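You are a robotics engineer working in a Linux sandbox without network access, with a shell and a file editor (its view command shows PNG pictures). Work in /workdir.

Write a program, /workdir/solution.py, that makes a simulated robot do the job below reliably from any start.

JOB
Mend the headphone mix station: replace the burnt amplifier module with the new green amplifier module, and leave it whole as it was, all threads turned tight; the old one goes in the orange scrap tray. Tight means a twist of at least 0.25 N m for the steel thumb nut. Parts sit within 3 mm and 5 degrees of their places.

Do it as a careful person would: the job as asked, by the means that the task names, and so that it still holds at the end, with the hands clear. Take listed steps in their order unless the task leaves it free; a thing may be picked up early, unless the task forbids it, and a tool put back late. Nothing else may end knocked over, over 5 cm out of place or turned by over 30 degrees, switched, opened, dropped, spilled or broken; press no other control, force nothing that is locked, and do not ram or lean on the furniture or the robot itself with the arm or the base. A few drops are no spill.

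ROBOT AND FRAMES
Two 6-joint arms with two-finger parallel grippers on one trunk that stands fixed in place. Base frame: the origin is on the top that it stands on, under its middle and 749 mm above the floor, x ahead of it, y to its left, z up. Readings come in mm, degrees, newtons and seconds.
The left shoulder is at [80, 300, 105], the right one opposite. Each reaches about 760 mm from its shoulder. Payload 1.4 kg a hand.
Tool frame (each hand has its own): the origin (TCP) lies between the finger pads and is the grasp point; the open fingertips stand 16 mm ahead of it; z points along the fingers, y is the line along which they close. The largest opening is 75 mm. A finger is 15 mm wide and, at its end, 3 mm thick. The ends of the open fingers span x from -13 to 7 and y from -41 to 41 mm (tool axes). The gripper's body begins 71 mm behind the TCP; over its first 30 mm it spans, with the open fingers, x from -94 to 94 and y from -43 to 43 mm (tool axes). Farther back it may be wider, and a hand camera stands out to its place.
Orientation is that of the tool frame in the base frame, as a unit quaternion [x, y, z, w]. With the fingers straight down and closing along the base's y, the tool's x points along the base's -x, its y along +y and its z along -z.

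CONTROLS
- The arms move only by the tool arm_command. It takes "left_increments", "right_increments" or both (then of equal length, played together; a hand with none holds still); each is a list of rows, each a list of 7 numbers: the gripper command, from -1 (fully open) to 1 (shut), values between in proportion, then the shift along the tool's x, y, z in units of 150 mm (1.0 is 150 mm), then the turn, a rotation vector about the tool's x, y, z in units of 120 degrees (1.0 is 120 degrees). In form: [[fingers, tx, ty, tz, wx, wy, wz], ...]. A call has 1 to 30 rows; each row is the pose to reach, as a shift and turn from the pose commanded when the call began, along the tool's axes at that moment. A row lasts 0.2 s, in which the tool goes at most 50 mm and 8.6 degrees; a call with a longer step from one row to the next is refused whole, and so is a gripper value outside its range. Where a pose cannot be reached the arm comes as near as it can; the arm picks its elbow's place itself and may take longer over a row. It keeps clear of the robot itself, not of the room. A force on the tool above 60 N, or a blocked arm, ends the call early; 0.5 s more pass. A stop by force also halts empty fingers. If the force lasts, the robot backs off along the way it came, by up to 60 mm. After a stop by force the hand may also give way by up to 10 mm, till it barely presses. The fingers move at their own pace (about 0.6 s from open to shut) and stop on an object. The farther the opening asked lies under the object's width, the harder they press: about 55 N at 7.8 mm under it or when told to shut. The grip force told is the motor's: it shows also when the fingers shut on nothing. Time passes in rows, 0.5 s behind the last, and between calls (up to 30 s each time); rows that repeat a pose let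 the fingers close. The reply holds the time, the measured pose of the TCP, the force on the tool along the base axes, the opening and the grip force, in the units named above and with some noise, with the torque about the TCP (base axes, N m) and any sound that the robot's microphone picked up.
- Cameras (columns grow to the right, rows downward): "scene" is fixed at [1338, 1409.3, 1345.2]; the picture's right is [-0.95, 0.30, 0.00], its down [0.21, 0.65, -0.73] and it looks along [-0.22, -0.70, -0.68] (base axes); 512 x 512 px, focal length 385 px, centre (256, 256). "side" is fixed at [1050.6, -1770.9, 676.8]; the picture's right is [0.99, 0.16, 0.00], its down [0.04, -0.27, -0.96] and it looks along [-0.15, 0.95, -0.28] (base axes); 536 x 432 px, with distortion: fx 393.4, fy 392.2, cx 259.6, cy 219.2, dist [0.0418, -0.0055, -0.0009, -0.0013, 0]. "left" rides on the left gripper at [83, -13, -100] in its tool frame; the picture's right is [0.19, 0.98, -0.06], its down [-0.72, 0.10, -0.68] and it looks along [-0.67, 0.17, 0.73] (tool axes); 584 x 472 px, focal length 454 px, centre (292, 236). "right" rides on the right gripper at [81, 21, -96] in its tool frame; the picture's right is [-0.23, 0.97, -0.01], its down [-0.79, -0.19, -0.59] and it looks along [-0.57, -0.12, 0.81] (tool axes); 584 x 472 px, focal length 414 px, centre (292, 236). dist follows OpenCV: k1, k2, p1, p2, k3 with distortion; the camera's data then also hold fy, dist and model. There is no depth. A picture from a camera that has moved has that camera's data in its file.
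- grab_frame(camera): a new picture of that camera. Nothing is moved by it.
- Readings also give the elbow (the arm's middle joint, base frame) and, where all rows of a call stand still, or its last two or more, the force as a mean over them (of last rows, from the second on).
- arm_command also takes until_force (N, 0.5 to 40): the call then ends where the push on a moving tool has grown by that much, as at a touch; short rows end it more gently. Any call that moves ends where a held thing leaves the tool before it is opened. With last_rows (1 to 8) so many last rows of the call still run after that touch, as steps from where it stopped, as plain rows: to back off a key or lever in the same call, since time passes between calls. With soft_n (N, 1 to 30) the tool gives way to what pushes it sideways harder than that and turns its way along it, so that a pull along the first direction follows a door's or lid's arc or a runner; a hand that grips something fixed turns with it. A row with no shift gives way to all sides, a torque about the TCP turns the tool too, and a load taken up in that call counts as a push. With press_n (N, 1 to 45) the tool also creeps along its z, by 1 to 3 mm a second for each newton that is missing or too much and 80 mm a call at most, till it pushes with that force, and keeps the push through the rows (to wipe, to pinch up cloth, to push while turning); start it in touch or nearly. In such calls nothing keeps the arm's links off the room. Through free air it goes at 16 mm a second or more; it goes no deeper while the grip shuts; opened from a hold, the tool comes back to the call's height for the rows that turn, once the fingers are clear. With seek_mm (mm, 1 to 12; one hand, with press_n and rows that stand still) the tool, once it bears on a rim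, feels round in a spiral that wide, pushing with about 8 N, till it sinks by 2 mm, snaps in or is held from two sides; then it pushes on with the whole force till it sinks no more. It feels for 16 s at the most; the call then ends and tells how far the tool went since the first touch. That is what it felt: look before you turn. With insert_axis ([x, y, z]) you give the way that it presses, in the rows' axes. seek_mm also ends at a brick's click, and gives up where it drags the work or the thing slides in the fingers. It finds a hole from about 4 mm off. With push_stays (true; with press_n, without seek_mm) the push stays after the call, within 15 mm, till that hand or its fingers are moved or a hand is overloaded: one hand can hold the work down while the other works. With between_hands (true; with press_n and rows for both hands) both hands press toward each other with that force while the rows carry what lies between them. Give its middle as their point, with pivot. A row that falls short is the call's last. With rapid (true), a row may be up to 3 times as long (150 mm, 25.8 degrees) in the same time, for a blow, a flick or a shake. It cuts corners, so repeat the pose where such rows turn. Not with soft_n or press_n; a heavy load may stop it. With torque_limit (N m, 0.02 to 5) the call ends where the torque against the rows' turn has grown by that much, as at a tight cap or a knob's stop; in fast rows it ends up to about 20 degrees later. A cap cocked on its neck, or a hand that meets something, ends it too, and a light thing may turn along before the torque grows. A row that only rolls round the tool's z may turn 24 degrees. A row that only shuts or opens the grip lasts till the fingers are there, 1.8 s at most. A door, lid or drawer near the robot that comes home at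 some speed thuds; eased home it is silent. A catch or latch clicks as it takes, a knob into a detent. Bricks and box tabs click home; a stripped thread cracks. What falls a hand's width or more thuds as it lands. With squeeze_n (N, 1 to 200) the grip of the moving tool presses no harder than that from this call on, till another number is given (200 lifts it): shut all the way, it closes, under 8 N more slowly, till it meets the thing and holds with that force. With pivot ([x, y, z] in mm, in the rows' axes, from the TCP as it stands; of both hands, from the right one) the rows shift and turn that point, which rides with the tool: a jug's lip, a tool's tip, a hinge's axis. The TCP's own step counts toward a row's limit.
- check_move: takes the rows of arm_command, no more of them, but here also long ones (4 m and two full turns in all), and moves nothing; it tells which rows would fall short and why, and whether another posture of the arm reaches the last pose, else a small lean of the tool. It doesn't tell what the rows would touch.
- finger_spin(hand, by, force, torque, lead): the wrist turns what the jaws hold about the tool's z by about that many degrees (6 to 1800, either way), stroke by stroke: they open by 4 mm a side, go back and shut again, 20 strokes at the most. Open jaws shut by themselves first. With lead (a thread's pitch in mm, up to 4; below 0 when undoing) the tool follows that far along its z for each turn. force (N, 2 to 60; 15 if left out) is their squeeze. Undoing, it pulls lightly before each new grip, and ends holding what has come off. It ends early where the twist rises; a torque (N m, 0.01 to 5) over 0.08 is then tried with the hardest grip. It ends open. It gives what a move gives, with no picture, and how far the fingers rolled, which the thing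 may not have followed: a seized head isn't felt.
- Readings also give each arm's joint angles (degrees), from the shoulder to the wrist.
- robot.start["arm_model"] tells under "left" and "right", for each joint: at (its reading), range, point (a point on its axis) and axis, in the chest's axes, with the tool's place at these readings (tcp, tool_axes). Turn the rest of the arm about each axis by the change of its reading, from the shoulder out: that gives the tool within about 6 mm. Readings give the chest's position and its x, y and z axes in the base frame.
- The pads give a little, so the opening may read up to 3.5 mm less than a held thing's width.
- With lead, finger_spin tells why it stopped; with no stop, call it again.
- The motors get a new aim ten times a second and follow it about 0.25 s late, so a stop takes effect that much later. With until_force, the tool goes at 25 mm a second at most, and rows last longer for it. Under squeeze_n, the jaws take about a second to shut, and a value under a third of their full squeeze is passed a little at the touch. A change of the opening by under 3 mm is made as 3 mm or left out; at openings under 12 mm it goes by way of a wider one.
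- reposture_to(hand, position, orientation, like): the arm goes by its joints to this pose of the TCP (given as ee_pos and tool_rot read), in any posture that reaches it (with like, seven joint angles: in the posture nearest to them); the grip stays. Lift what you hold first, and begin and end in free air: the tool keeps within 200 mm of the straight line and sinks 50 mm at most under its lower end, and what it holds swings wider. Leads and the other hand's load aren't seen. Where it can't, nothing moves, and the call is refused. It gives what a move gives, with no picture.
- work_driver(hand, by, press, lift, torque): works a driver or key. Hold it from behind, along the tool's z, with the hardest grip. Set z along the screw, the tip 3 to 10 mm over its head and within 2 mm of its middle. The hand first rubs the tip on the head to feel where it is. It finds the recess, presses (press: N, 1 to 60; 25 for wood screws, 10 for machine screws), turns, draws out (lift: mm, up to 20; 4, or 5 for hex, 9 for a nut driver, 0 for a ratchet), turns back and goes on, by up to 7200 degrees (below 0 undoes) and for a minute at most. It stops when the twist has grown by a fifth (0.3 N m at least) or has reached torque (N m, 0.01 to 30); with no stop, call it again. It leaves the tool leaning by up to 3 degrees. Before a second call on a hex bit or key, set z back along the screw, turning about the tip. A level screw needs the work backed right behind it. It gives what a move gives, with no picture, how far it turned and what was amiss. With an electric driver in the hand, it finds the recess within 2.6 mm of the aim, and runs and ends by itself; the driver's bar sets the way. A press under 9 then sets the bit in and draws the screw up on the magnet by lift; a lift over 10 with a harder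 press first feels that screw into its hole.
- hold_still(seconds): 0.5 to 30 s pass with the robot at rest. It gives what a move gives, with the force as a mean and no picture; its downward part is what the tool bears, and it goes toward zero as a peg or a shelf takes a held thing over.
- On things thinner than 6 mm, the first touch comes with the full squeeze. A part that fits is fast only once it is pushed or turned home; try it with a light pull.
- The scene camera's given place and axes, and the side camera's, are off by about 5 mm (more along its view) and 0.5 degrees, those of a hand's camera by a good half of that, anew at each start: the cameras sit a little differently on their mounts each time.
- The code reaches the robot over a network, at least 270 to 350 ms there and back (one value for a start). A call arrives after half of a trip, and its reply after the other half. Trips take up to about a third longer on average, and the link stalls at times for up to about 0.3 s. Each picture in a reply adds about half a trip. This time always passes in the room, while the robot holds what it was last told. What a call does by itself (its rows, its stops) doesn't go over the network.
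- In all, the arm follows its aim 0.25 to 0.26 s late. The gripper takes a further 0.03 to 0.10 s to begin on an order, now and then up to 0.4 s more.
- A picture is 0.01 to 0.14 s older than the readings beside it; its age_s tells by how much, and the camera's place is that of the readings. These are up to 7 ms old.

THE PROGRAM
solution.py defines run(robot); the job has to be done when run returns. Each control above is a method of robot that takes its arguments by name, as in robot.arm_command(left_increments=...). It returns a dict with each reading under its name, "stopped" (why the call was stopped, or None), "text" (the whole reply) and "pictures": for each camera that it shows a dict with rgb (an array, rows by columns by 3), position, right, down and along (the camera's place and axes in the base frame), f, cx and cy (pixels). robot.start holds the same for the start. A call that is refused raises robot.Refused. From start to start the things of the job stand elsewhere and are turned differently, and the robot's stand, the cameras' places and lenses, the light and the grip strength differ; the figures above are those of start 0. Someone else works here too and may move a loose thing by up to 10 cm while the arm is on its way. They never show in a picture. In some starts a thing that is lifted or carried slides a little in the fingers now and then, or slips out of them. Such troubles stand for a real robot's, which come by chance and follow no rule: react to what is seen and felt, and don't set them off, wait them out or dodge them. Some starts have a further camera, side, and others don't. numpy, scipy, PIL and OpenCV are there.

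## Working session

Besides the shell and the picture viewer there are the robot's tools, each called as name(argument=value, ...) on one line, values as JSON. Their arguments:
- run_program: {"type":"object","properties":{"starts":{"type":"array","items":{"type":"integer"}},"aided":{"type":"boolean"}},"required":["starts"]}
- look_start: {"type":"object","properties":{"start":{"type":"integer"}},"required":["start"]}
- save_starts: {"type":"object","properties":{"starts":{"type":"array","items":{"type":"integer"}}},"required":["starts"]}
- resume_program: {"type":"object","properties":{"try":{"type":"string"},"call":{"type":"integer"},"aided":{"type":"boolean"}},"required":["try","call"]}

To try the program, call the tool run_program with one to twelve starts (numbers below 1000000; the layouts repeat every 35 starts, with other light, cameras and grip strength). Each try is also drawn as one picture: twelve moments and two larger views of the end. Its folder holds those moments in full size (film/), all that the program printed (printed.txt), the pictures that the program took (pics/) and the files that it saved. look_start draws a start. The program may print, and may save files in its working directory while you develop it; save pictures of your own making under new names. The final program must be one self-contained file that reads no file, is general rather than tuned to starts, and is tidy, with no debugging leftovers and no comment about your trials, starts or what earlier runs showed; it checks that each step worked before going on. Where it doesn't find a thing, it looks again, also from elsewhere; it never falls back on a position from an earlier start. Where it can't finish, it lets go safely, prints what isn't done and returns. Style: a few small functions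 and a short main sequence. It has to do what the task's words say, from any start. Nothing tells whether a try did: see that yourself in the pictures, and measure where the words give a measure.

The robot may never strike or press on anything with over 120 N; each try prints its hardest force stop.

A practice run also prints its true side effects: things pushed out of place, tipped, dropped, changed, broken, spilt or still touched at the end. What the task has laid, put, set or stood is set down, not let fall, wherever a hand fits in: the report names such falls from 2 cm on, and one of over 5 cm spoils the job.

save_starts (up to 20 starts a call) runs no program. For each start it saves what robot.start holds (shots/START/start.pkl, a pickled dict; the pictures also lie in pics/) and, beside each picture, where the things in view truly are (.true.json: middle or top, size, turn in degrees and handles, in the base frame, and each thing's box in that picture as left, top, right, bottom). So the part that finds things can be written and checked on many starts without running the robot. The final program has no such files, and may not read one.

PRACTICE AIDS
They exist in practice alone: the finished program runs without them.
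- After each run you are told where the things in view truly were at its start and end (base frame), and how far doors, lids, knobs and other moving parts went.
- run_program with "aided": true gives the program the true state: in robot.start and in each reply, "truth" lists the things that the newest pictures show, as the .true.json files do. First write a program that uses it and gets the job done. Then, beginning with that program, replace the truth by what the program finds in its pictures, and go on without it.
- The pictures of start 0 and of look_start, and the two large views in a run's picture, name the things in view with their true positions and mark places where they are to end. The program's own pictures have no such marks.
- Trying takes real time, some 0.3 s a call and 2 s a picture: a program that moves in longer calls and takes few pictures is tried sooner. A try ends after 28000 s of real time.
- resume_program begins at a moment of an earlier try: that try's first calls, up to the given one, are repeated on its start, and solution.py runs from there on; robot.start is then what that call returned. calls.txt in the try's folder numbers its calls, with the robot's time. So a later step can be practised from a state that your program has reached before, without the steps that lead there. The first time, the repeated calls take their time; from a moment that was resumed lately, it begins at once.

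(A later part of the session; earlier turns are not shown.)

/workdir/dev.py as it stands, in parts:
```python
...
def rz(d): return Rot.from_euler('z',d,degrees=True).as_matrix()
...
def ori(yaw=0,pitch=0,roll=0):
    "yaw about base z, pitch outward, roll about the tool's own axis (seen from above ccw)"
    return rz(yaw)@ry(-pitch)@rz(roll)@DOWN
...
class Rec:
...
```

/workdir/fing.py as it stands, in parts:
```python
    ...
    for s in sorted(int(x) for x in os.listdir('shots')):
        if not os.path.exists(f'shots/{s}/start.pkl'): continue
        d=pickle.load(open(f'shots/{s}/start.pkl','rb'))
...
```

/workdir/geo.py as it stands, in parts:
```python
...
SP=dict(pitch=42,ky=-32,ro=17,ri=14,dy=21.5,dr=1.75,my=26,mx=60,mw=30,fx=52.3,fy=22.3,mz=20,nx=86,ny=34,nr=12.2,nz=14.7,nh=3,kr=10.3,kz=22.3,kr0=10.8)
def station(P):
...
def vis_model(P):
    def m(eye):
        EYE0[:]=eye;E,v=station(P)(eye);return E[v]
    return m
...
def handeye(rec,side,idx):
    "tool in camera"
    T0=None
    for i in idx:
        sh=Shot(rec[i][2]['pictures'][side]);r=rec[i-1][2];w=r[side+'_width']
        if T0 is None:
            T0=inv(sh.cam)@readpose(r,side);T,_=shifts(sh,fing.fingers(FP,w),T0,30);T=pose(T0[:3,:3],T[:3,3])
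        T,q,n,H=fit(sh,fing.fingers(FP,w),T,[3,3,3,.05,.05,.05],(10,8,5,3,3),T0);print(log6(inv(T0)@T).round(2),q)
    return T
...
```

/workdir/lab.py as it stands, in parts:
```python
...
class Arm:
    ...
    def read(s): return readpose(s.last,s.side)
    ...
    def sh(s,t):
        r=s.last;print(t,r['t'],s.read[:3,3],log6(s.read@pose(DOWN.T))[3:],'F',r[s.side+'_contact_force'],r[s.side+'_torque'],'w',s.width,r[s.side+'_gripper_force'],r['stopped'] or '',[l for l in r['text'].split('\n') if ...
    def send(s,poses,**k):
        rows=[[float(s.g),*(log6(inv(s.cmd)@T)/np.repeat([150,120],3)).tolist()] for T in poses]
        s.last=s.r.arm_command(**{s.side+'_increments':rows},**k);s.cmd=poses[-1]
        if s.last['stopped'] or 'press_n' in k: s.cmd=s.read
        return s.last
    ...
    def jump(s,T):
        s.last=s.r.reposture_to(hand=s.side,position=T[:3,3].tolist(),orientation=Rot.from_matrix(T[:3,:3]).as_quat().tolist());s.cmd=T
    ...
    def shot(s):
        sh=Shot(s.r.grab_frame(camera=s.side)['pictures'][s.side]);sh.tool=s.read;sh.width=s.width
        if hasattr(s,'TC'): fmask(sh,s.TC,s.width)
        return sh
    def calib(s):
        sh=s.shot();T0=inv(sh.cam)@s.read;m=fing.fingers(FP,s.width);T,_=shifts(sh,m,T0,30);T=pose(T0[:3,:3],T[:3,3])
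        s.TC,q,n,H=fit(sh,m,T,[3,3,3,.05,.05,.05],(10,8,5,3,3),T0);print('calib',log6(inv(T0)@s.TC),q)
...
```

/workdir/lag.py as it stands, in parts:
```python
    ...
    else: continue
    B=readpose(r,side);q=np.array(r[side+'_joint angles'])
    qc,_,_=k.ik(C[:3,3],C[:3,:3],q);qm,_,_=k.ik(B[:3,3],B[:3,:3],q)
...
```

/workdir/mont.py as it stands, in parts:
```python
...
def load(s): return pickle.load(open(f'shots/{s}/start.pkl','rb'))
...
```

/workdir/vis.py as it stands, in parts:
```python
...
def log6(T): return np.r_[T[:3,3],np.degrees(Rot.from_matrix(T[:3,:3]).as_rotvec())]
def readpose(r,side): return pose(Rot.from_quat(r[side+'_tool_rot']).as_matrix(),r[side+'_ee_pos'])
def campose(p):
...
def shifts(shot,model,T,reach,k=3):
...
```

```bash
mkdir -p /workdir/src && cd /workdir && cat > src/a_geometry.py <<'E'
"""Replaces the amplifier module of the headphone mix station.

The hand cameras match edge models of the parts; the same sightings calibrate
both arms.  Units are mm, degrees and newtons, and poses are 4 x 4 matrices.
"""
import itertools

import cv2
import numpy as np
from scipy.spatial.transform import Rotation

# ------------------------------------------------------------------ poses


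def pose(rotation=np.eye(3), position=(0, 0, 0)):
    T = np.eye(4)
    T[:3, :3], T[:3, 3] = rotation, position
    return T


def shift(x=0.0, y=0.0, z=0.0):
    return pose(position=(x, y, z))


def turn(axis, degrees):
    """Rotation about x, y or z (0, 1, 2); takes an array of angles as well."""
    a = np.radians(degrees)
    i, j = (axis + 1) % 3, (axis + 2) % 3
    T = np.zeros(np.shape(a) + (4, 4)) + np.eye(4)
    T[..., i, i] = T[..., j, j] = np.cos(a)
    T[..., j, i], T[..., i, j] = np.sin(a), -np.sin(a)
    return T


def level(x, y, z, yaw):
    return shift(x, y, z) @ turn(2, yaw)


def yaw_of(T):
    return np.degrees(np.arctan2(T[1, 0] - T[0, 1], T[0, 0] + T[1, 1]))


def tilt_of(T):
    return np.degrees(np.arccos(np.clip(T[2, 2], -1, 1)))


def wrap(degrees, period=360):
    return (degrees + period / 2) % period - period / 2


def inv(T):
    return pose(T[:3, :3].T, -T[:3, :3].T @ T[:3, 3])


def apply(T, points):
    return np.asarray(points, float) @ T[:3, :3].T + T[:3, 3]


def exp6(x):
    """Pose from a shift and a rotation vector."""
    return pose(cv2.Rodrigues(np.radians(np.asarray(x[3:], float)))[0], x[:3])


def log6(T):
    return np.r_[T[:3, 3], np.degrees(Rotation.from_matrix(T[:3, :3]).as_rotvec())]


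def norm(v):
    return np.linalg.norm(v, axis=-1)


DOWN = turn(1, 180)

# ------------------------------------------------------------------ the arms' geometry

SHOULDER = {"left": np.array([60., 300, 105]), "right": np.array([60., -300, 105])}
LINKS = [(0, 0, 0), (20, 0, 0), (0, 0, 264), (-60, 0, 245), (0, 0, 74), (0, 0, 0)]
AXES = [2, 1, 1, 1, 0, 2]
WRIST_TO_TOOL = shift(44, 0, 166.27)
LOWER = np.array([-148, -88, 2, -88, -88, -118.])
UPPER = np.array([173, 118, 175, 88, 88, 118.])
STIFFNESS = np.array([80, 80, 80, 10, 10, 10.])  # N m per radian
TIP = 15.8  # the fingertips ahead of the TCP


def frames(side, q):
    """The six link frames and the tool's frame, for one posture or many."""
    T, out = shift(*SHOULDER[side]), []
    for k, (link, axis) in enumerate(zip(LINKS, AXES)):
        T = T @ shift(*link) @ turn(axis, q[..., k])
        out.append(T)
    return out + [T @ WRIST_TO_TOOL]


def forward(side, q):
    return frames(side, q)[-1]


def inverse(side, T):
    """Joint angles for one tool pose or many; NaN where it is out of reach."""
    x, y, z = np.moveaxis((T @ inv(WRIST_TO_TOOL))[..., :3, 3] - SHOULDER[side], -1, 0)
    swing = np.degrees(np.arctan2(y, x))
    R = turn(2, -swing) @ T
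    pitch = np.arctan2(R[..., 0, 2], R[..., 2, 2]) % (2 * np.pi)
    r, z = np.hypot(x, y) - 20 - 74 * np.sin(pitch), z - 74 * np.cos(pitch)
    upper, fore = 264, np.hypot(60, 245)
    with np.errstate(invalid="ignore"):
        bend = np.arccos((r * r + z * z - upper ** 2 - fore ** 2) / (2 * upper * fore))
    lift = np.arctan2(r, z) - np.arctan2(fore * np.sin(bend), upper + fore * np.cos(bend))
    elbow = bend + np.arctan2(60, 245)
    return np.degrees(np.stack([np.radians(swing), lift, elbow, pitch - lift - elbow,
                                -np.arcsin(R[..., 1, 2].clip(-1, 1)), np.arctan2(R[..., 1, 0], R[..., 1, 1])], -1))


def slack(q):
    """Degrees left to the nearest joint limit or to a stretched elbow."""
    room = np.minimum(q - LOWER, UPPER - q)
    room[..., 2] -= 28
    return np.nan_to_num(room.min(-1), nan=-99)


def jacobian(side, q, point):
    """Motion of a point of the tool (m, radians) per radian of each joint."""
    F = frames(side, q)
    axes = np.array([T[:3, a] for T, a in zip(F, AXES)])
    return np.c_[np.cross(axes, [point - T[:3, 3] for T in F[:6]]) / 1000, axes].T


E
cat > build.py <<'E'
import glob
open('/workdir/sol.py','w').write(''.join(open(f).read() for f in sorted(glob.glob('/workdir/src/*.py'))).rstrip()+'\n')
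E
python build.py; python - <<'E'
import pickle,numpy as np
from sol import *
np.set_printoptions(suppress=True,precision=2,linewidth=200)
for s in (0,1,15,25):
    d=pickle.load(open(f'shots/{s}/start.pkl','rb'))
    for h in('left','right'):
        T=pose(Rotation.from_quat(d[h+'_tool_rot']).as_matrix(),d[h+'_ee_pos'])
        q=inverse(h,T);print(q,d[h+'_joint angles'],log6(inv(T)@forward(h,q)))
print(repr(d['pictures']['left']['right'].tolist()))
E
```

```text
[-0.58 25.   76.48 79.09  0.58 -0.69] [0.6, 25.0, 0.0, 76.4, 79.1, 89.4, 0.7] [-0. -0. -0.  0. -0. -0.]
[ 0.58 26.08 73.91 80.93 -0.47  0.69] [0.6, 26.0, 0.0, 74.0, 80.9, 89.5, 0.7] [ 0. -0. -0. -0. -0. -0.]
[-0.58 25.21 76.04 79.66  0.81 -0.57] [0.6, 25.2, 0.0, 76.1, 79.7, 89.2, 0.5] [ 0. -0.  0. -0. -0. -0.]
[ 0.51 26.12 73.71 81.54 -0.59  0.74] [0.5, 26.1, 0.0, 73.7, 81.6, 89.4, 0.7] [-0.  0. -0. -0. -0. -0.]
[ -3.21 -49.72 150.02  26.08   4.64  -3.37] [3.2, -49.7, 0.0, 150.0, 26.1, 85.3, 3.4] [ 0.  0.  0. -0.  0. -0.]
[  4.27 -55.58 149.91  27.28  -2.76   3.97] [4.2, -55.6, 0.0, 149.9, 27.3, 87.3, 4.0] [ 0.  0. -0. -0. -0. -0.]
[ -4.09 -52.1  149.88  26.2    2.72  -4.24] [4.0, -52.1, 0.0, 149.9, 26.1, 87.1, 4.2] [-0. -0. -0.  0. -0.  0.]
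[  3.14 -53.48 150.02  25.71  -4.94   2.86] [3.1, -53.4, 0.0, 150.0, 25.7, 85.0, 2.8] [0. 0. 0. 0. 0. 0.]
[0.0289, 0.947, -0.3198]
```

```bash
cd /workdir && cat > solution.py <<'E'
import sys,os; sys.path.insert(0,'/workdir')
from lab import *
import sol,pickle,tab2
def jmove(a,q1):
    q0=sol.inverse(a.side,a.cmd);n=2
    while True:
        P=sol.forward(a.side,np.linspace(q0,q1,n+1));d=np.array([log6(inv(x)@y) for x,y in zip(P,P[1:])])
        if np.linalg.norm(d[:,:3],axis=1).max()<45 and np.linalg.norm(d[:,3:],axis=1).max()<8:break
        n+=1
    P=list(P[1:])
    while P: a.send(P[:18]);P=P[18:]
def run(robot):
    robot=Rec(robot);M=vis_model(SP);rng=np.random.default_rng(0)
    t=[t for t in robot.start['truth'] if t['name']=='mix station case'][0]
    S=pose(rz(t['yaw']),np.array(t['centre'])+[0,0,14]);out=[]
    arms=[Arm(robot,s) for s in('left','right')]
    for a in arms:
        sg=1 if a.side=='left' else -1
        a.jump(pose(ori(0,0),(330,sg*330,130)));a.calib()
    for a in arms:
        home=sol.inverse(a.side,a.cmd);k=0;base=sol.SHOULDER[a.side]
        az=np.degrees(np.arctan2(*(S[:2,3]-base[:2])[::-1]))
        for tr in range(3000):
            R=ori(az+rng.uniform(-35,35),rng.uniform(-10,60),rng.uniform(-120,120))
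            aim=app(inv(a.TC),np.array([0,-.25,1])*rng.uniform(170,330))
            T=pose(R,S[:3,3]-R@aim);q=sol.inverse(a.side,T)
            if sol.slack(q)<4 or T[2,3]<S[2,3]+70:continue
            if R[2]@(aim-inv(a.TC)[:3,3])/np.linalg.norm(aim-inv(a.TC)[:3,3])>-.6:continue
            path=sol.forward(a.side,np.linspace(sol.inverse(a.side,a.cmd),q,20))
            if path[:,2,3].min()<S[2,3]+65 or path[:,0,3].max()>460 or path[:,0,3].min()<170 or (path[:,1,3]*np.sign(base[1])).min()<-150:continue
            jmove(a,q);sh=a.shot();T=a.TC@inv(sh.tool)@S;best=None
            for rot in(-4,-2,0,2,4):
              for dz in(-8,0,8):
                T1,sc=shifts(sh,M,exp6([0,0,dz,0,0,rot])@T,90)
                if best is None or sc>best[0]:best=sc,T1
            T,qq,n,H=fit(sh,M,best[1],(10,10,10,5,5,5),(12,8,6,4,3,3))
            print(a.side,q.round(),round(qq,2),n,log6(inv(S)@sh.tool@inv(a.TC)@T))
            out.append(dict(side=a.side,read=sh.tool,cmd=a.cmd,T=T,TC=a.TC,q=qq,n=n,H=H,cam=sh.cam));k+=1
            if k==22:break
        jmove(a,np.r_[sol.inverse(a.side,a.cmd)[0],home[1:]]);jmove(a,home)
    pickle.dump((S,out),open('views.pkl','wb'))
E
```

```text
(no output)
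```

run_program(starts=[0,2,4,8], aided=true)

```text
start 0: the program ran to its end; ended at 160 s after 102 calls; force stops 0; side effects: none; picture: runs/011_start0/film.png
truly, at the start (base frame, mm): mix station case middle [244.0, -215.0, 20.0], turned 85.0 degrees; mix station faceplate middle [244.0, -215.0, 42.0], turned 85.0 degrees; green amplifier module middle [336.0, 318.0, 12.0], turned 138.0 degrees; steel thumb nut middle [203.0, -298.0, 41.0], turned 85.0 degrees; steel thumb nut middle [218.0, -127.0, 41.0], turned 85.0 degrees; red level knob middle [269.0, -302.0, 46.0], turned 85.0 degrees; yellow level knob middle [273.0, -260.0, 46.0], turned 85.0 degrees; green level knob middle [276.0, -218.0, 46.0], turned 85.0 degrees; blue level knob middle [280.0, -176.0, 46.0], turned 85.0 degrees; white level knob middle [283.0, -134.0, 46.0], turned 85.0 degrees; orange scrap tray top [218.0, 227.0, 4.0], turned -89.0 degrees; grey spares board middle [255.0, 248.0, -1.0], turned 105.0 degrees; orange scrap tray middle [218.0, 227.0, 11.0], turned -89.0 degrees; blue album cassette middle [237.0, -356.0, -272.0], turned -172.0 degrees; black stylus scale middle [275.0, 219.0, -296.0], turned 98.0 degrees; pink polishing cloth middle [95.0, -600.0, 9.0], its own corners [[110.0, -711.0, -8.0], [89.0, -618.0, -9.0], [3.0, -545.0, -9.0], [192.0, -581.0, -9.0]], 32% lying open
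truly, at the end (base frame, mm): mix station case middle [244.0, -215.0, 20.0], turned 85.0 degrees; mix station faceplate middle [244.0, -215.0, 42.0], turned 85.0 degrees; green amplifier module middle [336.0, 318.0, 12.0], turned 138.0 degrees; steel thumb nut middle [203.0, -298.0, 41.0], turned 85.0 degrees; steel thumb nut middle [218.0, -127.0, 41.0], turned 85.0 degrees; red level knob middle [269.0, -302.0, 46.0], turned 85.0 degrees; yellow level knob middle [273.0, -260.0, 46.0], turned 85.0 degrees; green level knob middle [276.0, -218.0, 46.0], turned 85.0 degrees; blue level knob middle [280.0, -176.0, 46.0], turned 85.0 degrees; white level knob middle [283.0, -134.0, 46.0], turned 85.0 degrees; grey spares board middle [255.0, 248.0, -1.0], turned 105.0 degrees; orange scrap tray middle [218.0, 227.0, 11.0], turned -89.0 degrees; pink polishing cloth middle [95.0, -600.0, 9.0], its own corners [[110.0, -711.0, -8.0], [89.0, -618.0, -9.0], [3.0, -545.0, -9.0], [192.0, -581.0, -9.0]], 32% lying open; blue album cassette middle [237.0, -356.0, -272.0], turned -172.0 degrees; white tape board middle [130.0, -307.0, -312.0], turned 99.0 degrees; yellow kids t-shirt middle [-21.0, 518.0, 22.0], its own corners (two of the hem, then the upper outer ends) [[58.0, 526.0, -8.0], [-13.0, 515.0, -8.0], [-74.0, 615.0, -8.0], [37.0, 444.0, -8.0]], the middle of its top edge [-105.0, 537.0, -5.0], 20% lying open
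5.] 0.8 339 [-0.47 -3.94 12.5   0.75  1.95  2.2 ]
left [-80.  36.  46.  83. -13.  34.] 0.92 397 [-0.82 -1.08 12.15  0.71  1.98  2.01]
left [-66.  26.  56.  81.   8.  38.] 0.92 438 [-0.02 -2.68 10.76  0.87  1.39  2.08]
left [-72.  24.  65.  71.  -2.  53.] 0.9 384 [-1.1  -2.05 11.74  0.6   1.62  1.85]
left [-54.  13.  95.  37.  33. -60.] 0.89 427 [-1.13  0.18 11.37  1.81  1.11  1.82]
left [-68.  26.  63.  70.  10.   3.] 0.9 463 [-0.28  1.22 10.44  1.22  1.3   1.73]
left [-74.  11.  89.  53.  -9.  86.] 0.77 355 [-1.63 -3.42 13.23  0.64  1.99  2.03]
left [-77.  24.  65.  72. -11.  60.] 0.91 413 [-1.15 -2.67 12.6   0.74  2.06  2.11]
right [ 40. -33. 134.  56.  17.   9.] 0.88 379 [ 9.18  1.55  6.28 -1.82 -1.72  1.34]
right [ 76. -41. 141.  65.  37. -10.] 0.87 380 [10.62  3.07  6.17 -1.54 -1.85  1.52]
right [ 26.  -6. 113.  71.  -1. -19.] 0.91 397 [-2.35 -0.21 -0.31 -2.65 -0.61  1.39]
right [ 37. -27. 122.  70.   7. -22.] 0.9 452 [ 1.6  -3.55  4.31 -2.86 -0.72  1.72]
right [ 54. -59. 142.  64.  15. -46.] 0.88 432 [ 4.68 -2.14  8.02 -2.8  -0.89  1.71]
right [ 49. -30. 131.  67.   8. -75.] 0.92 411 [ 1.32 -3.3   1.97 -2.82 -1.    1.51]
right [ 32. -18. 117.  72.   7.   1.] 0.83 391 [-3.03 -0.59 -0.26 -2.44 -0.4   1.15]
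right [ 29. -37. 121.  77.  -1. -40.] 0.9 475 [-4.24 -4.4   2.74 -2.79  0.11  1.15]
right [  7.  -7. 115.  80.  -2.  80.] 0.9 328 [-5.44  1.24 -2.36 -2.99  0.4   0.49]
right [ 16.  -2. 104.  82.  -1.  27.] 0.85 379 [-3.78  2.21 -3.56 -3.04 -0.05  1.05]
right [  6. -27. 116.  79. -13. -18.] 0.89 450 [-6.52  0.03  0.03 -2.36  0.51  1.23]
right [ 30.  -7. 107.  80.  -0. -35.] 0.87 411 [-3.3   0.53 -3.18 -2.73 -0.27  1.44]
right [ 29. -29. 129.  60.   9.  17.] 0.84 359 [-0.99 -1.12  1.77 -2.83 -0.45  1.51]
right [ 18. -19. 110.  81.  -5. -10.] 0.9 462 [-5.8  -1.1  -0.42 -2.79  0.31  1.1 ]
right [ 40.  -7. 111.  81.   2. -80.] 0.85 383 [-1.06 -1.09 -3.23 -2.93 -0.73  1.21]
right [ 41. -39. 136.  58.   9. -25.] 0.87 408 [ 0.83 -2.16  3.68 -2.99 -0.63  1.56]
right [  5. -24. 125.  70.  -5.  54.] 0.84 311 [-5.52  0.95  1.   -2.99  0.4   0.93]
right [ 47. -62. 133.  77.  10. -59.] 0.9 457 [ 2.92 -4.24  9.21 -2.92 -0.58  1.8 ]
right [ 45. -34. 116.  84.   9. -64.] 0.9 473 [-1.96 -4.7   2.39 -2.56 -0.36  1.29]
right [ -2. -38. 135.  67. -10.  67.] 0.87 339 [-4.39 -1.89  4.5  -3.22  0.37  1.03]
right [ 33. -14. 116.  73.  -0. -44.] 0.88 418 [-1.5  -0.3  -1.15 -2.68 -0.59  1.54]
right [-19. -40. 139.  68. -23.  56.] 0.79 313 [-6.07 -0.96  4.33 -3.03  0.75  0.96]

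start 2: the program ran to its end; ended at 186 s after 101 calls; force stops 0; side effects: none; picture: runs/011_start2/film.png
truly, at the start (base frame, mm): mix station case middle [261.0, -26.0, 28.0], turned 89.0 degrees; mix station faceplate middle [261.0, -26.0, 50.0], turned 89.0 degrees; green amplifier module middle [408.0, 167.0, 11.0], turned 72.0 degrees; steel thumb nut middle [226.0, -112.0, 49.0], turned 89.0 degrees; red level knob middle [292.0, -110.0, 54.0], turned 89.0 degrees; orange scrap tray top [218.0, 222.0, 12.0], turned 174.0 degrees; grey spares board middle [281.0, 229.0, 7.0], turned 90.0 degrees; orange scrap tray middle [218.0, 222.0, 19.0], turned 174.0 degrees; blue album cassette middle [248.0, -293.0, -264.0], turned -180.0 degrees; blue album cassette middle [249.0, -337.0, -264.0], turned -179.0 degrees; blue album cassette middle [249.0, -381.0, -264.0], turned 179.0 degrees; black stylus scale middle [324.0, 215.0, -288.0], turned 94.0 degrees; yellow kids t-shirt middle [51.0, 535.0, 31.0], its own corners (two of the hem, then the upper outer ends) [[130.0, 537.0, 0.0], [58.0, 530.0, 0.0], [5.0, 635.0, 0.0], [103.0, 456.0, 0.0]], the middle of its top edge [-32.0, 560.0, 4.0], 20% lying open; pink polishing cloth middle [84.0, -589.0, 17.0], its own corners [[90.0, -701.0, 0.0], [76.0, -606.0, 0.0], [-3.0, -527.0, 0.0], [182.0, -577.0, 0.0]], 32% lying open
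truly, at the end (base frame, mm): mix station case middle [261.0, -26.0, 28.0], turned 89.0 degrees; mix station faceplate middle [261.0, -26.0, 50.0], turned 89.0 degrees; green amplifier module middle [408.0, 167.0, 11.0], turned 72.0 degrees; steel thumb nut middle [226.0, -112.0, 49.0], turned 89.0 degrees; steel thumb nut middle [228.0, 60.0, 49.0], turned 89.0 degrees; red level knob middle [292.0, -110.0, 54.0], turned 89.0 degrees; yellow level knob middle [293.0, -68.0, 54.0], turned 89.0 degrees; green level knob middle [293.0, -26.0, 54.0], turned 89.0 degrees; blue level knob middle [293.0, 16.0, 54.0], turned 89.0 degrees; white level knob middle [294.0, 58.0, 54.0], turned 89.0 degrees; orange scrap tray top [218.0, 222.0, 12.0], turned 174.0 degrees; grey spares board middle [281.0, 229.0, 7.0], turned 90.0 degrees; orange scrap tray middle [218.0, 222.0, 19.0], turned 174.0 degrees; yellow kids t-shirt middle [51.0, 535.0, 31.0], its own corners (two of the hem, then the upper outer ends) [[130.0, 537.0, 0.0], [58.0, 530.0, 0.0], [5.0, 635.0, 0.0], [103.0, 456.0, 0.0]], the middle of its top edge [-32.0, 560.0, 4.0], 20% lying open; pink polishing cloth middle [84.0, -589.0, 17.0], its own corners [[90.0, -701.0, 0.0], [76.0, -606.0, 0.0], [-3.0, -527.0, 0.0], [182.0, -577.0, 0.0]], 32% lying open; blue album cassette middle [249.0, -337.0, -264.0], turned -179.0 degrees
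  -7.  62.] 0.91 360 [ 19.01  -4.14 -11.19   2.63  -2.86  -0.55]
left [-25.  -9. 117.  52.  40. -54.] 0.87 432 [ 7.59  4.23 -2.82  3.92 -0.8   0.33]
left [-65.  29.  69.  83.   1.  67.] 0.88 287 [18.49 -4.01  2.31  3.3  -2.61 -0.29]
left [-58.  13.  79.  76.  -2. -62.] 0.86 442 [19.04 -0.91 -2.09  2.81 -2.03  0.13]
left [-55.  10.  90.  67.  -4. -88.] 0.85 415 [16.82 -1.45 -2.62  2.86 -2.23  0.17]
left [-57.  11.  93.  57.   4.   1.] 0.88 382 [16.61 -1.33 -2.75  3.16 -1.88 -0.41]
left [-31. -24. 112.  65.  30. -32.] 0.9 492 [11.72  9.23 -9.11  3.52 -1.23 -0.02]
left [-51. -32. 137.  33.   5. -94.] 0.91 448 [ 12.57  -0.52 -14.55   2.53  -2.48   0.16]
right [ 48.  -9. 103.  66.  -1.  15.] 0.85 451 [ 1.03  1.79  2.34  0.73 -0.58  0.17]
right [ 25. -21. 118.  65. -25.  58.] 0.93 496 [ 1.12  0.66  3.27  1.06 -0.45 -0.19]
right [ 39.   5.  95.  70. -11.  30.] 0.93 495 [ 1.5   2.21  2.95  0.79 -0.23  0.06]
right [ 52.   3. 103.  54.  -7. -39.] 0.91 347 [ 0.78  0.52  2.37  0.69 -0.55  0.27]
right [44. -4. 94. 77. -5. 55.] 0.9 502 [ 0.7   0.87  2.22  0.98 -0.48 -0.14]
right [ 66.   4. 102.  62.   5. -86.] 0.84 373 [ 0.58 -0.28  2.84  0.42 -0.3   0.2 ]
right [ 32. -17. 117.  58. -19.  28.] 0.88 480 [ 0.66  0.85  2.99  0.71 -0.51 -0.06]
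right [54.  3. 94. 70.  7. 24.] 0.86 445 [ 0.77  1.57  1.76  0.61 -0.49  0.16]
right [ 62.  20.  82.  75.   2. -66.] 0.84 340 [ 0.45  0.99  2.26  0.67 -0.29  0.17]
right [ 76. -18. 112.  63.  21. -69.] 0.89 446 [-0.02 -0.54  3.28  0.58 -0.38  0.08]
right [ 60.  17.  86.  72.   0. -62.] 0.86 345 [-0.52 -0.07  2.09  0.71 -0.3  -0.14]
right [ 49. -20. 109.  64.  -5. -51.] 0.9 435 [-0.22 -0.24  2.27  0.78 -0.59 -0.11]
right [ 49. -21. 118.  53.  -9. -71.] 0.86 396 [ 1.02  0.43  2.08  0.54 -0.57  0.32]
right [49. -1. 90. 81. -0. 63.] 0.9 492 [ 0.68  1.18  2.01  0.84 -0.43 -0.14]
right [ 49.   1.  92.  72.  -4. -34.] 0.91 436 [ 0.5   1.46  1.93  0.88 -0.37  0.27]
right [ 38.  -6.  91.  82. -12.  35.] 0.92 524 [ 0.33  1.56  2.31  1.   -0.23  0.03]
right [ 41.   3. 101.  61. -10.  15.] 0.88 456 [ 1.34  2.15  2.36  0.76 -0.5   0.34]
right [ 39. -16. 123.  44. -12.  18.] 0.85 442 [ 0.51  0.13  2.15  0.72 -0.52  0.13]
right [ 18. -27. 118.  69. -30.   7.] 0.9 497 [-0.42  1.85  2.99  0.8  -0.28  0.09]
right [42.  9. 96. 69. -5. 48.] 0.93 453 [ 1.14  2.11  3.02  0.78 -0.35  0.16]
right [ 53. -27. 115.  65.   2.  77.] 0.91 498 [ 1.84  1.35  2.27  0.54 -0.54  0.04]
right [ 47.   7.  83.  79.  -6. -33.] 0.93 431 [-0.83  0.44  2.34  0.84 -0.35  0.01]

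start 4: the program ran to its end; ended at 182 s after 105 calls; force stops 0; side effects: none; picture: runs/011_start4/film.png
truly, at the start (base frame, mm): mix station case middle [327.0, -43.0, 23.0], turned 89.0 degrees; mix station faceplate middle [327.0, -43.0, 45.0], turned 89.0 degrees; green amplifier module middle [362.0, 171.0, 6.0], turned 97.0 degrees; steel thumb nut middle [292.0, -129.0, 44.0], turned 89.0 degrees; steel thumb nut middle [294.0, 43.0, 44.0], turned 89.0 degrees; red level knob middle [358.0, -127.0, 49.0], turned 89.0 degrees; yellow level knob middle [359.0, -85.0, 49.0], turned 89.0 degrees; green level knob middle [359.0, -43.0, 49.0], turned 89.0 degrees; blue level knob middle [360.0, -1.0, 49.0], turned 89.0 degrees; white level knob middle [360.0, 41.0, 49.0], turned 89.0 degrees; orange scrap tray top [237.0, 220.0, 7.0], turned 180.0 degrees; grey spares board middle [268.0, 232.0, 2.0], turned 106.0 degrees; orange scrap tray middle [237.0, 220.0, 14.0], turned 180.0 degrees; white fan box right front ear middle [319.0, 310.0, -172.0], turned to -0.0 degrees (shut 90.0, open 0.0); purple badge tin middle [336.0, 419.0, -155.0], turned 100.0 degrees; white fan box inner wall middle [355.0, 196.0, -172.0], turned to 0.0 degrees (shut 90.0, open 0.0)
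truly, at the end (base frame, mm): mix station case middle [327.0, -43.0, 23.0], turned 89.0 degrees; mix station faceplate middle [327.0, -43.0, 45.0], turned 89.0 degrees; green amplifier module middle [362.0, 171.0, 6.0], turned 97.0 degrees; steel thumb nut middle [292.0, -129.0, 44.0], turned 89.0 degrees; steel thumb nut middle [294.0, 43.0, 44.0], turned 89.0 degrees; red level knob middle [358.0, -127.0, 49.0], turned 89.0 degrees; yellow level knob middle [359.0, -85.0, 49.0], turned 89.0 degrees; green level knob middle [359.0, -43.0, 49.0], turned 89.0 degrees; blue level knob middle [360.0, -1.0, 49.0], turned 89.0 degrees; white level knob middle [360.0, 41.0, 49.0], turned 89.0 degrees; orange scrap tray top [237.0, 220.0, 7.0], turned 180.0 degrees; grey spares board middle [268.0, 232.0, 2.0], turned 106.0 degrees; orange scrap tray middle [237.0, 220.0, 14.0], turned 180.0 degrees; purple badge tin middle [336.0, 419.0, -155.0], turned 100.0 degrees; white fan box right front ear middle [319.0, 310.0, -172.0], turned to -0.0 degrees (shut 90.0, open 0.0); white fan box right side middle [226.0, 321.0, -172.0], turned to -0.0 degrees (shut 90.0, open 0.0)
truly, parts that move: white fan box right front ear turns from 90 (shut) to 0 (open) degrees: -0 at the start, -0 to -0 on the way, -0 at the end; white fan box inner wall turns from 90 (shut) to 0 (open) degrees: 0 at the start, 0 to 0 on the way, 0 at the end; white fan box right side turns from 90 (shut) to 0 (open) degrees: -0 at the start, -0 to -0 on the way, -0 at the end; white fan box left front ear turns from 90 (shut) to 0 (open) degrees: -0 at the start, -0 to -0 on the way, -0 at the end; white fan box front wall turns from 90 (shut) to 0 (open) degrees: -0 at the start, -0 to -0 on the way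, -0 at the end; white fan box wall top turns from 90 (shut) to 0 (open) degrees: 0 at the start, 0 to 0 on the way, 0 at the end
 122.  49.  25. -43.] 0.91 463 [ 4.11  5.67 -6.53  2.61 -0.17 -0.19]
left [ -54.  -17.  134.   19.   -1. -101.] 0.93 410 [ 3.03  0.59 -7.39  2.28 -0.28 -0.48]
left [-50.   5.  95.  60.   1.  22.] 0.87 413 [ 9.69  2.32 -4.47  2.82 -0.91  0.17]
left [-62.  -2. 103.  54. -18.  77.] 0.92 394 [10.3  -1.57 -5.11  2.04 -1.23  0.14]
left [-57.  22.  76.  70.  -9.  40.] 0.91 355 [12.53 -0.67 -1.88  2.49 -1.16  0.69]
left [-51.  17.  74.  76.  -3.  65.] 0.92 391 [11.25  0.42 -2.1   2.49 -0.87  0.51]
left [-48.  19.  88.  61.   3. -93.] 0.85 359 [ 5.81  1.14 -1.26  3.12  0.    0.25]
left [-59.  -2. 107.  48. -13.  42.] 0.89 372 [ 8.94 -0.87 -4.66  2.08 -1.05  0.19]
right [ 37. -20. 134.  27.  -8.  77.] 0.86 355 [ 2.55 -0.97  6.67  1.07 -2.34 -3.53]
right [53.  8. 94. 66.  9. 32.] 0.87 404 [ 1.34 -0.62  4.26 -0.87 -1.69 -3.86]
right [ 56. -23. 123.  54.  17. -79.] 0.9 386 [-0.15 -5.55  9.78 -0.1  -2.76 -3.59]
right [49. 11. 80. 79.  1. 73.] 0.86 423 [ 0.62 -1.02  4.51 -0.37 -1.38 -4.13]
right [ 43.  -3. 103.  65.  -4. -31.] 0.9 440 [-2.69 -3.78  4.83 -0.02 -1.08 -4.07]
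right [43.  0. 88. 77. -9. 50.] 0.88 415 [-2.92 -1.66  3.35  0.44 -0.77 -4.17]
right [ 39.   6. 101.  57.  -8.  24.] 0.88 402 [ 0.15 -0.94  3.36  0.18 -0.86 -4.03]
right [ 33. -30. 122.  57. -19.  31.] 0.89 403 [-4.9  -2.21  4.41  1.25 -1.08 -3.92]
right [40. 17. 87. 68. -4. 56.] 0.87 348 [ 3.21 -0.47  3.16 -0.44 -0.44 -3.86]
right [ 54. -11. 106.  60.   6.  87.] 0.9 455 [ 1.45 -0.19  5.79  0.08 -2.29 -3.94]
right [ 41.   2.  95.  72.  -6. -30.] 0.88 428 [-3.05 -3.77  3.66  0.11 -0.66 -4.03]
right [ 48.  16.  87.  71.   2. -19.] 0.88 386 [ 0.38 -0.08  3.47 -0.8  -0.84 -3.71]
right [ 40.   6.  91.  75.  -4. -70.] 0.88 345 [-2.3  -4.84  3.69 -0.42 -0.46 -4.07]
right [45.  7. 98. 60.  5. 87.] 0.87 392 [ 3.7  -1.61  4.79 -0.64 -1.35 -3.97]
right [ 38.  -4. 103.  66. -11.  -7.] 0.86 438 [-2.92 -2.    3.88  0.5  -0.65 -3.83]
right [ 37. -22. 126.  41. -10.  85.] 0.87 418 [ 0.02 -1.94  5.57  1.35 -2.01 -3.93]
right [ 50.   4.  98.  68.   7. -68.] 0.93 341 [-0.54 -3.28  5.38 -0.64 -1.18 -3.75]
right [ 33.  -7. 112.  57. -14. -98.] 0.88 358 [-3.04 -5.44  3.29  0.37 -0.42 -3.89]
right [  43.    3.  104.   61.   -3. -108.] 0.85 340 [-1.21 -3.08  4.63 -0.37 -0.6  -3.62]
right [ 40. -17. 116.  51.  -9.  78.] 0.87 424 [ 0.85 -1.71  5.83  0.99 -1.91 -3.93]
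right [46. 23. 74. 81.  2. 55.] 0.86 380 [ 1.36  0.85  3.57 -0.88 -0.49 -3.67]
right [ 55.   2. 104.  58.  12.   6.] 0.89 413 [ 1.19 -0.1   5.99 -0.82 -2.12 -3.72]

start 8: the program ran to its end; ended at 163 s after 101 calls; force stops 0; side effects: none; picture: runs/011_start8/film.png
truly, at the start (base frame, mm): mix station case middle [289.0, -7.0, 23.0], turned 113.0 degrees; mix station faceplate middle [289.0, -7.0, 46.0], turned 113.0 degrees; green amplifier module middle [432.0, 220.0, 15.0], turned 58.0 degrees; steel thumb nut middle [291.0, -99.0, 45.0], turned 113.0 degrees; steel thumb nut middle [224.0, 59.0, 45.0], turned 113.0 degrees; red level knob middle [351.0, -72.0, 50.0], turned 113.0 degrees; yellow level knob middle [335.0, -33.0, 50.0], turned 113.0 degrees; green level knob middle [318.0, 6.0, 50.0], turned 113.0 degrees; blue level knob middle [302.0, 44.0, 50.0], turned 113.0 degrees; white level knob middle [286.0, 83.0, 50.0], turned 113.0 degrees; orange scrap tray top [274.0, 225.0, 7.0], turned 12.0 degrees; grey spares board middle [327.0, 235.0, 2.0], turned 86.0 degrees; orange scrap tray middle [274.0, 225.0, 14.0], turned 12.0 degrees; pink polishing cloth middle [191.0, -579.0, 13.0], its own corners [[207.0, -690.0, -4.0], [185.0, -597.0, -5.0], [98.0, -526.0, -5.0], [287.0, -558.0, -5.0]], 32% lying open; orange memory stick box middle [237.0, 507.0, -155.0], turned 86.0 degrees; brown goods board middle [238.0, 497.0, -168.0], turned 93.0 degrees
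truly, at the end (base frame, mm): mix station case middle [289.0, -7.0, 23.0], turned 113.0 degrees; mix station faceplate middle [289.0, -7.0, 46.0], turned 113.0 degrees; green amplifier module middle [432.0, 220.0, 15.0], turned 58.0 degrees; steel thumb nut middle [291.0, -99.0, 45.0], turned 113.0 degrees; steel thumb nut middle [224.0, 59.0, 45.0], turned 113.0 degrees; red level knob middle [351.0, -72.0, 50.0], turned 113.0 degrees; yellow level knob middle [335.0, -33.0, 50.0], turned 113.0 degrees; green level knob middle [318.0, 6.0, 50.0], turned 113.0 degrees; blue level knob middle [302.0, 44.0, 50.0], turned 113.0 degrees; white level knob middle [286.0, 83.0, 50.0], turned 113.0 degrees; orange scrap tray top [274.0, 225.0, 7.0], turned 12.0 degrees; grey spares board middle [327.0, 235.0, 2.0], turned 86.0 degrees; orange scrap tray middle [274.0, 225.0, 14.0], turned 12.0 degrees; pink polishing cloth middle [191.0, -579.0, 13.0], its own corners [[207.0, -690.0, -4.0], [185.0, -597.0, -5.0], [98.0, -526.0, -5.0], [287.0, -558.0, -5.0]], 32% lying open; orange memory stick box middle [237.0, 507.0, -155.0], turned 86.0 degrees; brown goods board middle [238.0, 497.0, -168.0], turned 93.0 degrees
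. 103.  62.   1.  20.] 0.92 421 [ 1.9  -5.87  0.98 -1.51 -1.48 -2.55]
left [-69. -14. 112.  58. -21.  71.] 0.9 443 [ 0.04 -9.1   4.53 -2.34 -1.4  -2.26]
left [-62.  11.  89.  69. -10.  37.] 0.91 370 [ 1.31 -9.03  5.08 -1.53 -1.48 -2.51]
left [-55.   5.  88.  75.  -3.  63.] 0.9 426 [ 1.92 -8.48  3.05 -1.5  -1.24 -2.53]
left [-47.   8.  99.  60.   4. -91.] 0.91 418 [ 1.65 -2.57  1.21 -0.5  -1.34 -2.65]
left [-65. -12. 115.  52. -15.  38.] 0.9 410 [-0.65 -7.5   4.42 -2.07 -1.25 -2.2 ]
left [-62. -20. 135.  27. -10.  75.] 0.88 379 [-0.42 -7.84  3.03 -2.44 -1.18 -1.35]
right [59. 14. 80. 75.  9. 31.] 0.85 451 [ 10.81 -10.37  10.47  -3.72   0.41   2.7 ]
right [ 62.  19.  81.  77.   2. -65.] 0.91 332 [13.91 -8.87  9.26 -3.43  0.14  3.57]
right [ 76. -21. 117.  61.  22. -68.] 0.88 402 [15.45 -9.12 20.39 -3.94  0.37  1.84]
right [ 60.  16.  85.  73.   1. -60.] 0.88 333 [ 12.55 -10.17  10.3   -3.73   0.05   3.03]
right [ 55. -22. 112.  62.  -1. -43.] 0.83 441 [  8.17 -12.5   16.22  -4.38   0.98   1.7 ]
right [ 51. -23. 122.  51.  -8. -69.] 0.84 393 [  7.12 -10.54  15.14  -4.61   1.32   1.5 ]
right [ 55.   2.  90.  73.  -3. -28.] 0.83 443 [  9.41 -12.2   10.59  -4.06   0.92   2.65]
right [ 36.  -2. 114.  41. -19.  42.] 0.86 377 [ 4.37 -5.88  4.72 -4.23  1.63  1.76]
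right [46. 10. 89. 65. -8. 22.] 0.88 446 [ 6.86 -8.32  5.14 -3.97  1.09  2.92]
right [ 46. -10. 114.  45.  -8.  26.] 0.88 425 [ 7.49 -8.68 10.28 -4.35  1.36  1.89]
right [ 33. -22. 109.  66. -23.  24.] 0.88 470 [  0.81 -11.6    8.85  -4.22   2.2    1.58]
right [45. 22. 76. 75. -4. 53.] 0.94 409 [ 6.94 -5.56  3.32 -3.4   0.78  3.06]
right [ 54. -11.  98.  67.   3.  79.] 0.89 429 [  9.86 -12.34  13.4   -3.8    0.5    2.13]
right [ 52.   9.  80.  81.  -5. -27.] 0.85 462 [  8.41 -12.9    9.37  -3.91   0.61   2.84]
right [ 58.  22.  73.  79.   2. -17.] 0.87 439 [ 11.   -10.59   8.15  -3.7    0.33   3.27]
right [ 54.   9.  81.  82.  -4. -65.] 0.92 414 [  8.98 -13.28   9.94  -3.95   0.44   2.84]
right [49.  7. 92. 66.  4. 83.] 0.94 389 [ 7.83 -8.15  7.9  -3.38  0.7   2.46]
right [ 46.   3.  88.  74. -11.  -7.] 0.85 474 [  5.99 -12.17   8.34  -4.19   0.91   2.57]
right [ 36. -22. 121.  48. -16.  76.] 0.88 382 [ 3.4  -8.97  8.91 -3.92  1.63  1.46]
right [ 64.   6.  90.  75.   8. -62.] 0.93 377 [ 13.8  -11.47  13.17  -3.76   0.31   3.01]
right [ 46. -10. 108.  63. -12. -93.] 0.91 377 [  7.12 -11.69  11.27  -4.41   1.21   2.23]
right [  56.   -0.  103.   66.   -2. -104.] 0.9 354 [13.12 -9.83 12.79 -4.4   0.41  2.76]
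```

```bash
cd /workdir && cat > cal.py <<'E'
from sol import *
import pickle,sys
from scipy.optimize import least_squares
np.set_printoptions(suppress=True,precision=2,linewidth=220)
MASS=[(1,(0,0,132),1.2),(2,(-50,0,120),1.0),(3,(0,0,50),.45),(4,(0,0,0),.4),(5,(0,0,60),.7)]
def grav(side,q):
    F=frames(side,q);t=np.zeros(6)
    for k,c,m in MASS:
        p=apply(F[k],c)
        for j in range(k+1): t[j]+=F[j][:3,AXES[j]]@np.cross((p-F[j][:3,3])/1000,[0,0,-9.8*m])
    return t
def fitit(V,S0,use,fixS=False):
    for v in V:
        v['qq']=inverse(v['side'],v['read']);v['g']=grav(v['side'],v['qq']);v['lag']=inverse(v['side'],v['cmd'])-v['qq']
    def res(x,raw=False):
        S=level(*(x[:4]*(not fixS)+np.r_[S0[:3,3],yaw_of(S0)]));r=[]
        for v in V:
            p=x[4:].reshape(2,-1)[int(v['side']=='right')]
            q=v['qq']+p[:6]+use[0]*p[6:12]*v['g']*[0,.1,.1,1,1,1]+use[1]*p[12:18]*np.sign(v['lag'])
            T=exp6(use[3]*p[24:30])@forward(v['side'],q)@exp6(use[2]*p[18:24])
            e=log6(inv(S)@T@inv(v['TC'])@v['T']);r.append(e*[1,1,1,4,4,4] if not raw else e)
        if raw: return np.array(r)
        return np.r_[np.ravel(r),x[4:]/np.tile(np.r_[[3]*6,[1]*6,[.5]*6,3,3,3,2,2,2,3,3,3,1,1,1],2)*.5]
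    x=least_squares(res,np.zeros(64),max_nfev=8).x
    return x,res(x,True)
if __name__=='__main__':
  for s in (0,2,4,8):
    S0,V=pickle.load(open(f'runs/011_start{s}/views.pkl','rb'));V=[v for v in V if v['q']>.7]
    print('start',s,len(V))
    for use in((0,0,0,0),(1,0,0,0),(1,1,0,0),(1,1,1,0),(1,1,1,1)):
        x,r=fitit(V,S0,use);print(use,'S',x[:4],'rms',r.std(0))
        if use==(1,1,1,0): print(x[4:].reshape(2,-1)[:,:24])
E
python cal.py
```

```text
start 0 44
(0, 0, 0, 0) S [-9.37 -6.84  2.46 -1.64] rms [0.77 1.12 0.88 0.24 0.16 0.23]
(1, 0, 0, 0) S [-9.13 -7.69  0.44 -1.9 ] rms [0.63 0.95 0.68 0.22 0.13 0.22]
(1, 1, 0, 0) S [-9.15 -7.76  0.58 -1.9 ] rms [0.51 0.76 0.65 0.2  0.13 0.21]
(1, 1, 1, 0) S [-9.08 -7.79 -0.53 -2.16] rms [0.47 0.57 0.44 0.18 0.12 0.18]
[[-1.03  2.2  -1.89  0.27  0.02  2.58 -0.   -0.26  1.31  0.39 -0.38 -0.   -0.11 -0.05 -0.04 -0.01 -0.06 -0.09 -0.75  0.29  2.16 -0.3  -0.01  1.05]
 [-2.4  -0.5   0.74  2.22  0.2   0.76 -0.    0.24  0.09  0.81  0.65 -0.   -0.07  0.01 -0.    0.01  0.01 -0.   -0.78 -0.06  1.68  0.22 -0.19  0.36]]
(1, 1, 1, 1) S [-12.18  -4.22   4.15  -0.66] rms [0.42 0.51 0.28 0.14 0.08 0.13]
start 2 44
(0, 0, 0, 0) S [ 9.47 -4.26 -2.03 -1.12] rms [0.96 0.82 0.81 0.22 0.24 0.29]
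(1, 0, 0, 0) S [ 9.76 -4.54 -1.41 -1.05] rms [0.83 0.84 0.78 0.22 0.21 0.28]
(1, 1, 0, 0) S [ 9.43 -4.37 -0.89 -0.92] rms [0.78 0.73 0.76 0.22 0.21 0.2 ]
(1, 1, 1, 0) S [10.56 -4.93 -2.16 -0.93] rms [0.55 0.62 0.64 0.15 0.17 0.17]
[[-1.46 -0.04 -1.06 -4.19 -1.22 -0.25 -0.    0.47  2.32 -0.05 -0.74 -0.   -0.09 -0.11 -0.04 -0.07 -0.04 -0.15 -0.81 -0.33  1.63 -0.24  0.32  0.  ]
 [-1.67  0.03  0.06 -0.5   0.52 -0.54  0.    0.13  0.16  0.47  0.18 -0.   -0.08 -0.01  0.05  0.02 -0.03 -0.1  -1.3   0.38  3.67  0.   -0.07 -0.37]]
(1, 1, 1, 1) S [ 3.56 -3.25  0.03 -0.75] rms [0.41 0.44 0.37 0.13 0.11 0.11]
start 4 44
(0, 0, 0, 0) S [ 3.62 -7.17 -3.44 -1.07] rms [1.28 1.24 0.92 0.21 0.27 0.24]
(1, 0, 0, 0) S [ 6.85 -6.95 -1.23 -0.99] rms [1.28 1.06 0.66 0.2  0.26 0.23]
(1, 1, 0, 0) S [ 7.06 -7.71 -1.   -1.11] rms [1.08 0.87 0.64 0.18 0.25 0.19]
(1, 1, 1, 0) S [ 6.75 -6.94 -1.2  -1.03] rms [0.45 0.49 0.57 0.15 0.12 0.16]
[[-1.36  1.17 -1.62 -2.29 -1.48  0.21 -0.   -0.35  1.87 -0.11 -1.69  0.   -0.12 -0.03  0.01 -0.02 -0.09 -0.06 -1.34 -0.32  0.61 -0.06 -0.52  0.2 ]
 [-1.74  0.88 -0.44  0.46 -0.64 -3.5  -0.   -0.44  0.65  0.05 -0.63 -0.   -0.11 -0.02  0.   -0.03 -0.03 -0.13 -0.95 -0.86  2.17  0.13 -0.   -1.26]]
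(1, 1, 1, 1) S [ 0.21 -5.96  2.41 -0.95] rms [0.34 0.37 0.37 0.13 0.08 0.09]
start 8 44
(0, 0, 0, 0) S [ 3.26 -5.39  2.54 -1.64] rms [0.83 1.24 0.72 0.35 0.21 0.23]
(1, 0, 0, 0) S [ 3.22 -4.59  3.5  -1.57] rms [0.85 1.12 0.69 0.33 0.21 0.23]
(1, 1, 0, 0) S [ 2.54 -4.84  3.42 -1.64] rms [0.71 0.98 0.65 0.3  0.19 0.19]
(1, 1, 1, 0) S [ 0.23 -5.43  4.12 -1.61] rms [0.55 0.54 0.58 0.19 0.14 0.2 ]
[[-0.39 -0.36 -0.23 -0.87  1.16 -1.44  0.    0.42  0.77  0.05 -0.32 -0.   -0.1  -0.08 -0.05 -0.06 -0.03 -0.1  -0.86 -0.9  -0.53  0.17 -0.42 -0.33]
 [-2.77  0.01  0.57  2.78 -2.22  1.6   0.    0.42 -1.18  0.41  0.99 -0.   -0.07 -0.02 -0.   -0.    0.03 -0.07 -0.76  0.96  0.38 -0.03 -0.22  0.38]]
(1, 1, 1, 1) S [-9.42 -3.44  6.74 -1.56] rms [0.46 0.5  0.29 0.13 0.1  0.11]
```

```bash
cd /workdir && cat > cal2.py <<'E'
from cal import *
for s in (0,2,4,8):
    S0,V=pickle.load(open(f'runs/011_start{s}/views.pkl','rb'));V=[v for v in V if v['q']>.7]
    for v in V:
        v['qq']=inverse(v['side'],v['read']);v['g']=grav(v['side'],v['qq']);v['lag']=inverse(v['side'],v['cmd'])-v['qq']
    def res(x,raw=False):
        S=level(*(x[:4]+np.r_[S0[:3,3],yaw_of(S0)]));r=[]
        for v in V:
            p=x[4:].reshape(2,-1)[int(v['side']=='right')]
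            q=v['qq']+p[:6]+p[6:12]*v['g']*[0,.1,.1,1,1,1]+p[12:18]*np.sign(v['lag'])
            T=forward(v['side'],q)@exp6(p[18:24]);O=v['T'].copy();O[:3,3]*=1+p[24]/100
            e=log6(inv(S)@T@inv(v['TC'])@O);r.append(e*[1,1,1,4,4,4] if not raw else e)
        if raw: return np.array(r)
        return np.r_[np.ravel(r),x[4:]/np.tile(np.r_[[3]*6,[1]*6,[.5]*6,3,3,3,2,2,2,3],2)*.5]
    x=least_squares(res,np.zeros(54),max_nfev=8).x
    print(s,res(x,True).std(0));print(x[4:].reshape(2,-1)[:,18:])
    for h in('left','right'):
        v=[v for v in V if v['side']==h][0];print('   given-fit',log6(inv(inv(v['cam'])@v['read'])@v['TC'])[:3])
E
python cal2.py
```

```text
0 [0.46 0.56 0.45 0.18 0.12 0.18]
[[-0.19  0.17  1.32 -0.31  0.    1.09  0.44]
 [-1.08 -0.11  2.08  0.22 -0.19  0.37 -0.35]]
   given-fit [ 2.82 -2.92 -2.12]
   given-fit [-1.52 -0.52  5.65]
2 [0.49 0.58 0.66 0.15 0.16 0.17]
[[ 0.29 -0.48 -1.21 -0.23  0.32  0.04  1.15]
 [-0.22  0.38  1.08  0.01 -0.07 -0.38  1.05]]
   given-fit [ 4.36  0.02 -1.42]
   given-fit [-6.72  0.36  5.91]
4 [0.44 0.48 0.58 0.15 0.12 0.16]
[[-0.33 -0.37 -0.94 -0.06 -0.51  0.21  0.78]
 [-0.79 -0.82  1.69  0.13 -0.   -1.28  0.12]]
   given-fit [ 0.76 -0.14  1.46]
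   given-fit [-4.7  -1.46  1.69]
8 [0.55 0.55 0.58 0.19 0.14 0.2 ]
[[-1.27 -0.86  0.02  0.17 -0.43 -0.34 -0.33]
 [-0.58  1.01  0.24 -0.03 -0.22  0.37  0.18]]
   given-fit [ 2.08 -0.32 -0.42]
   given-fit [ 4.12  2.18 -6.74]
```

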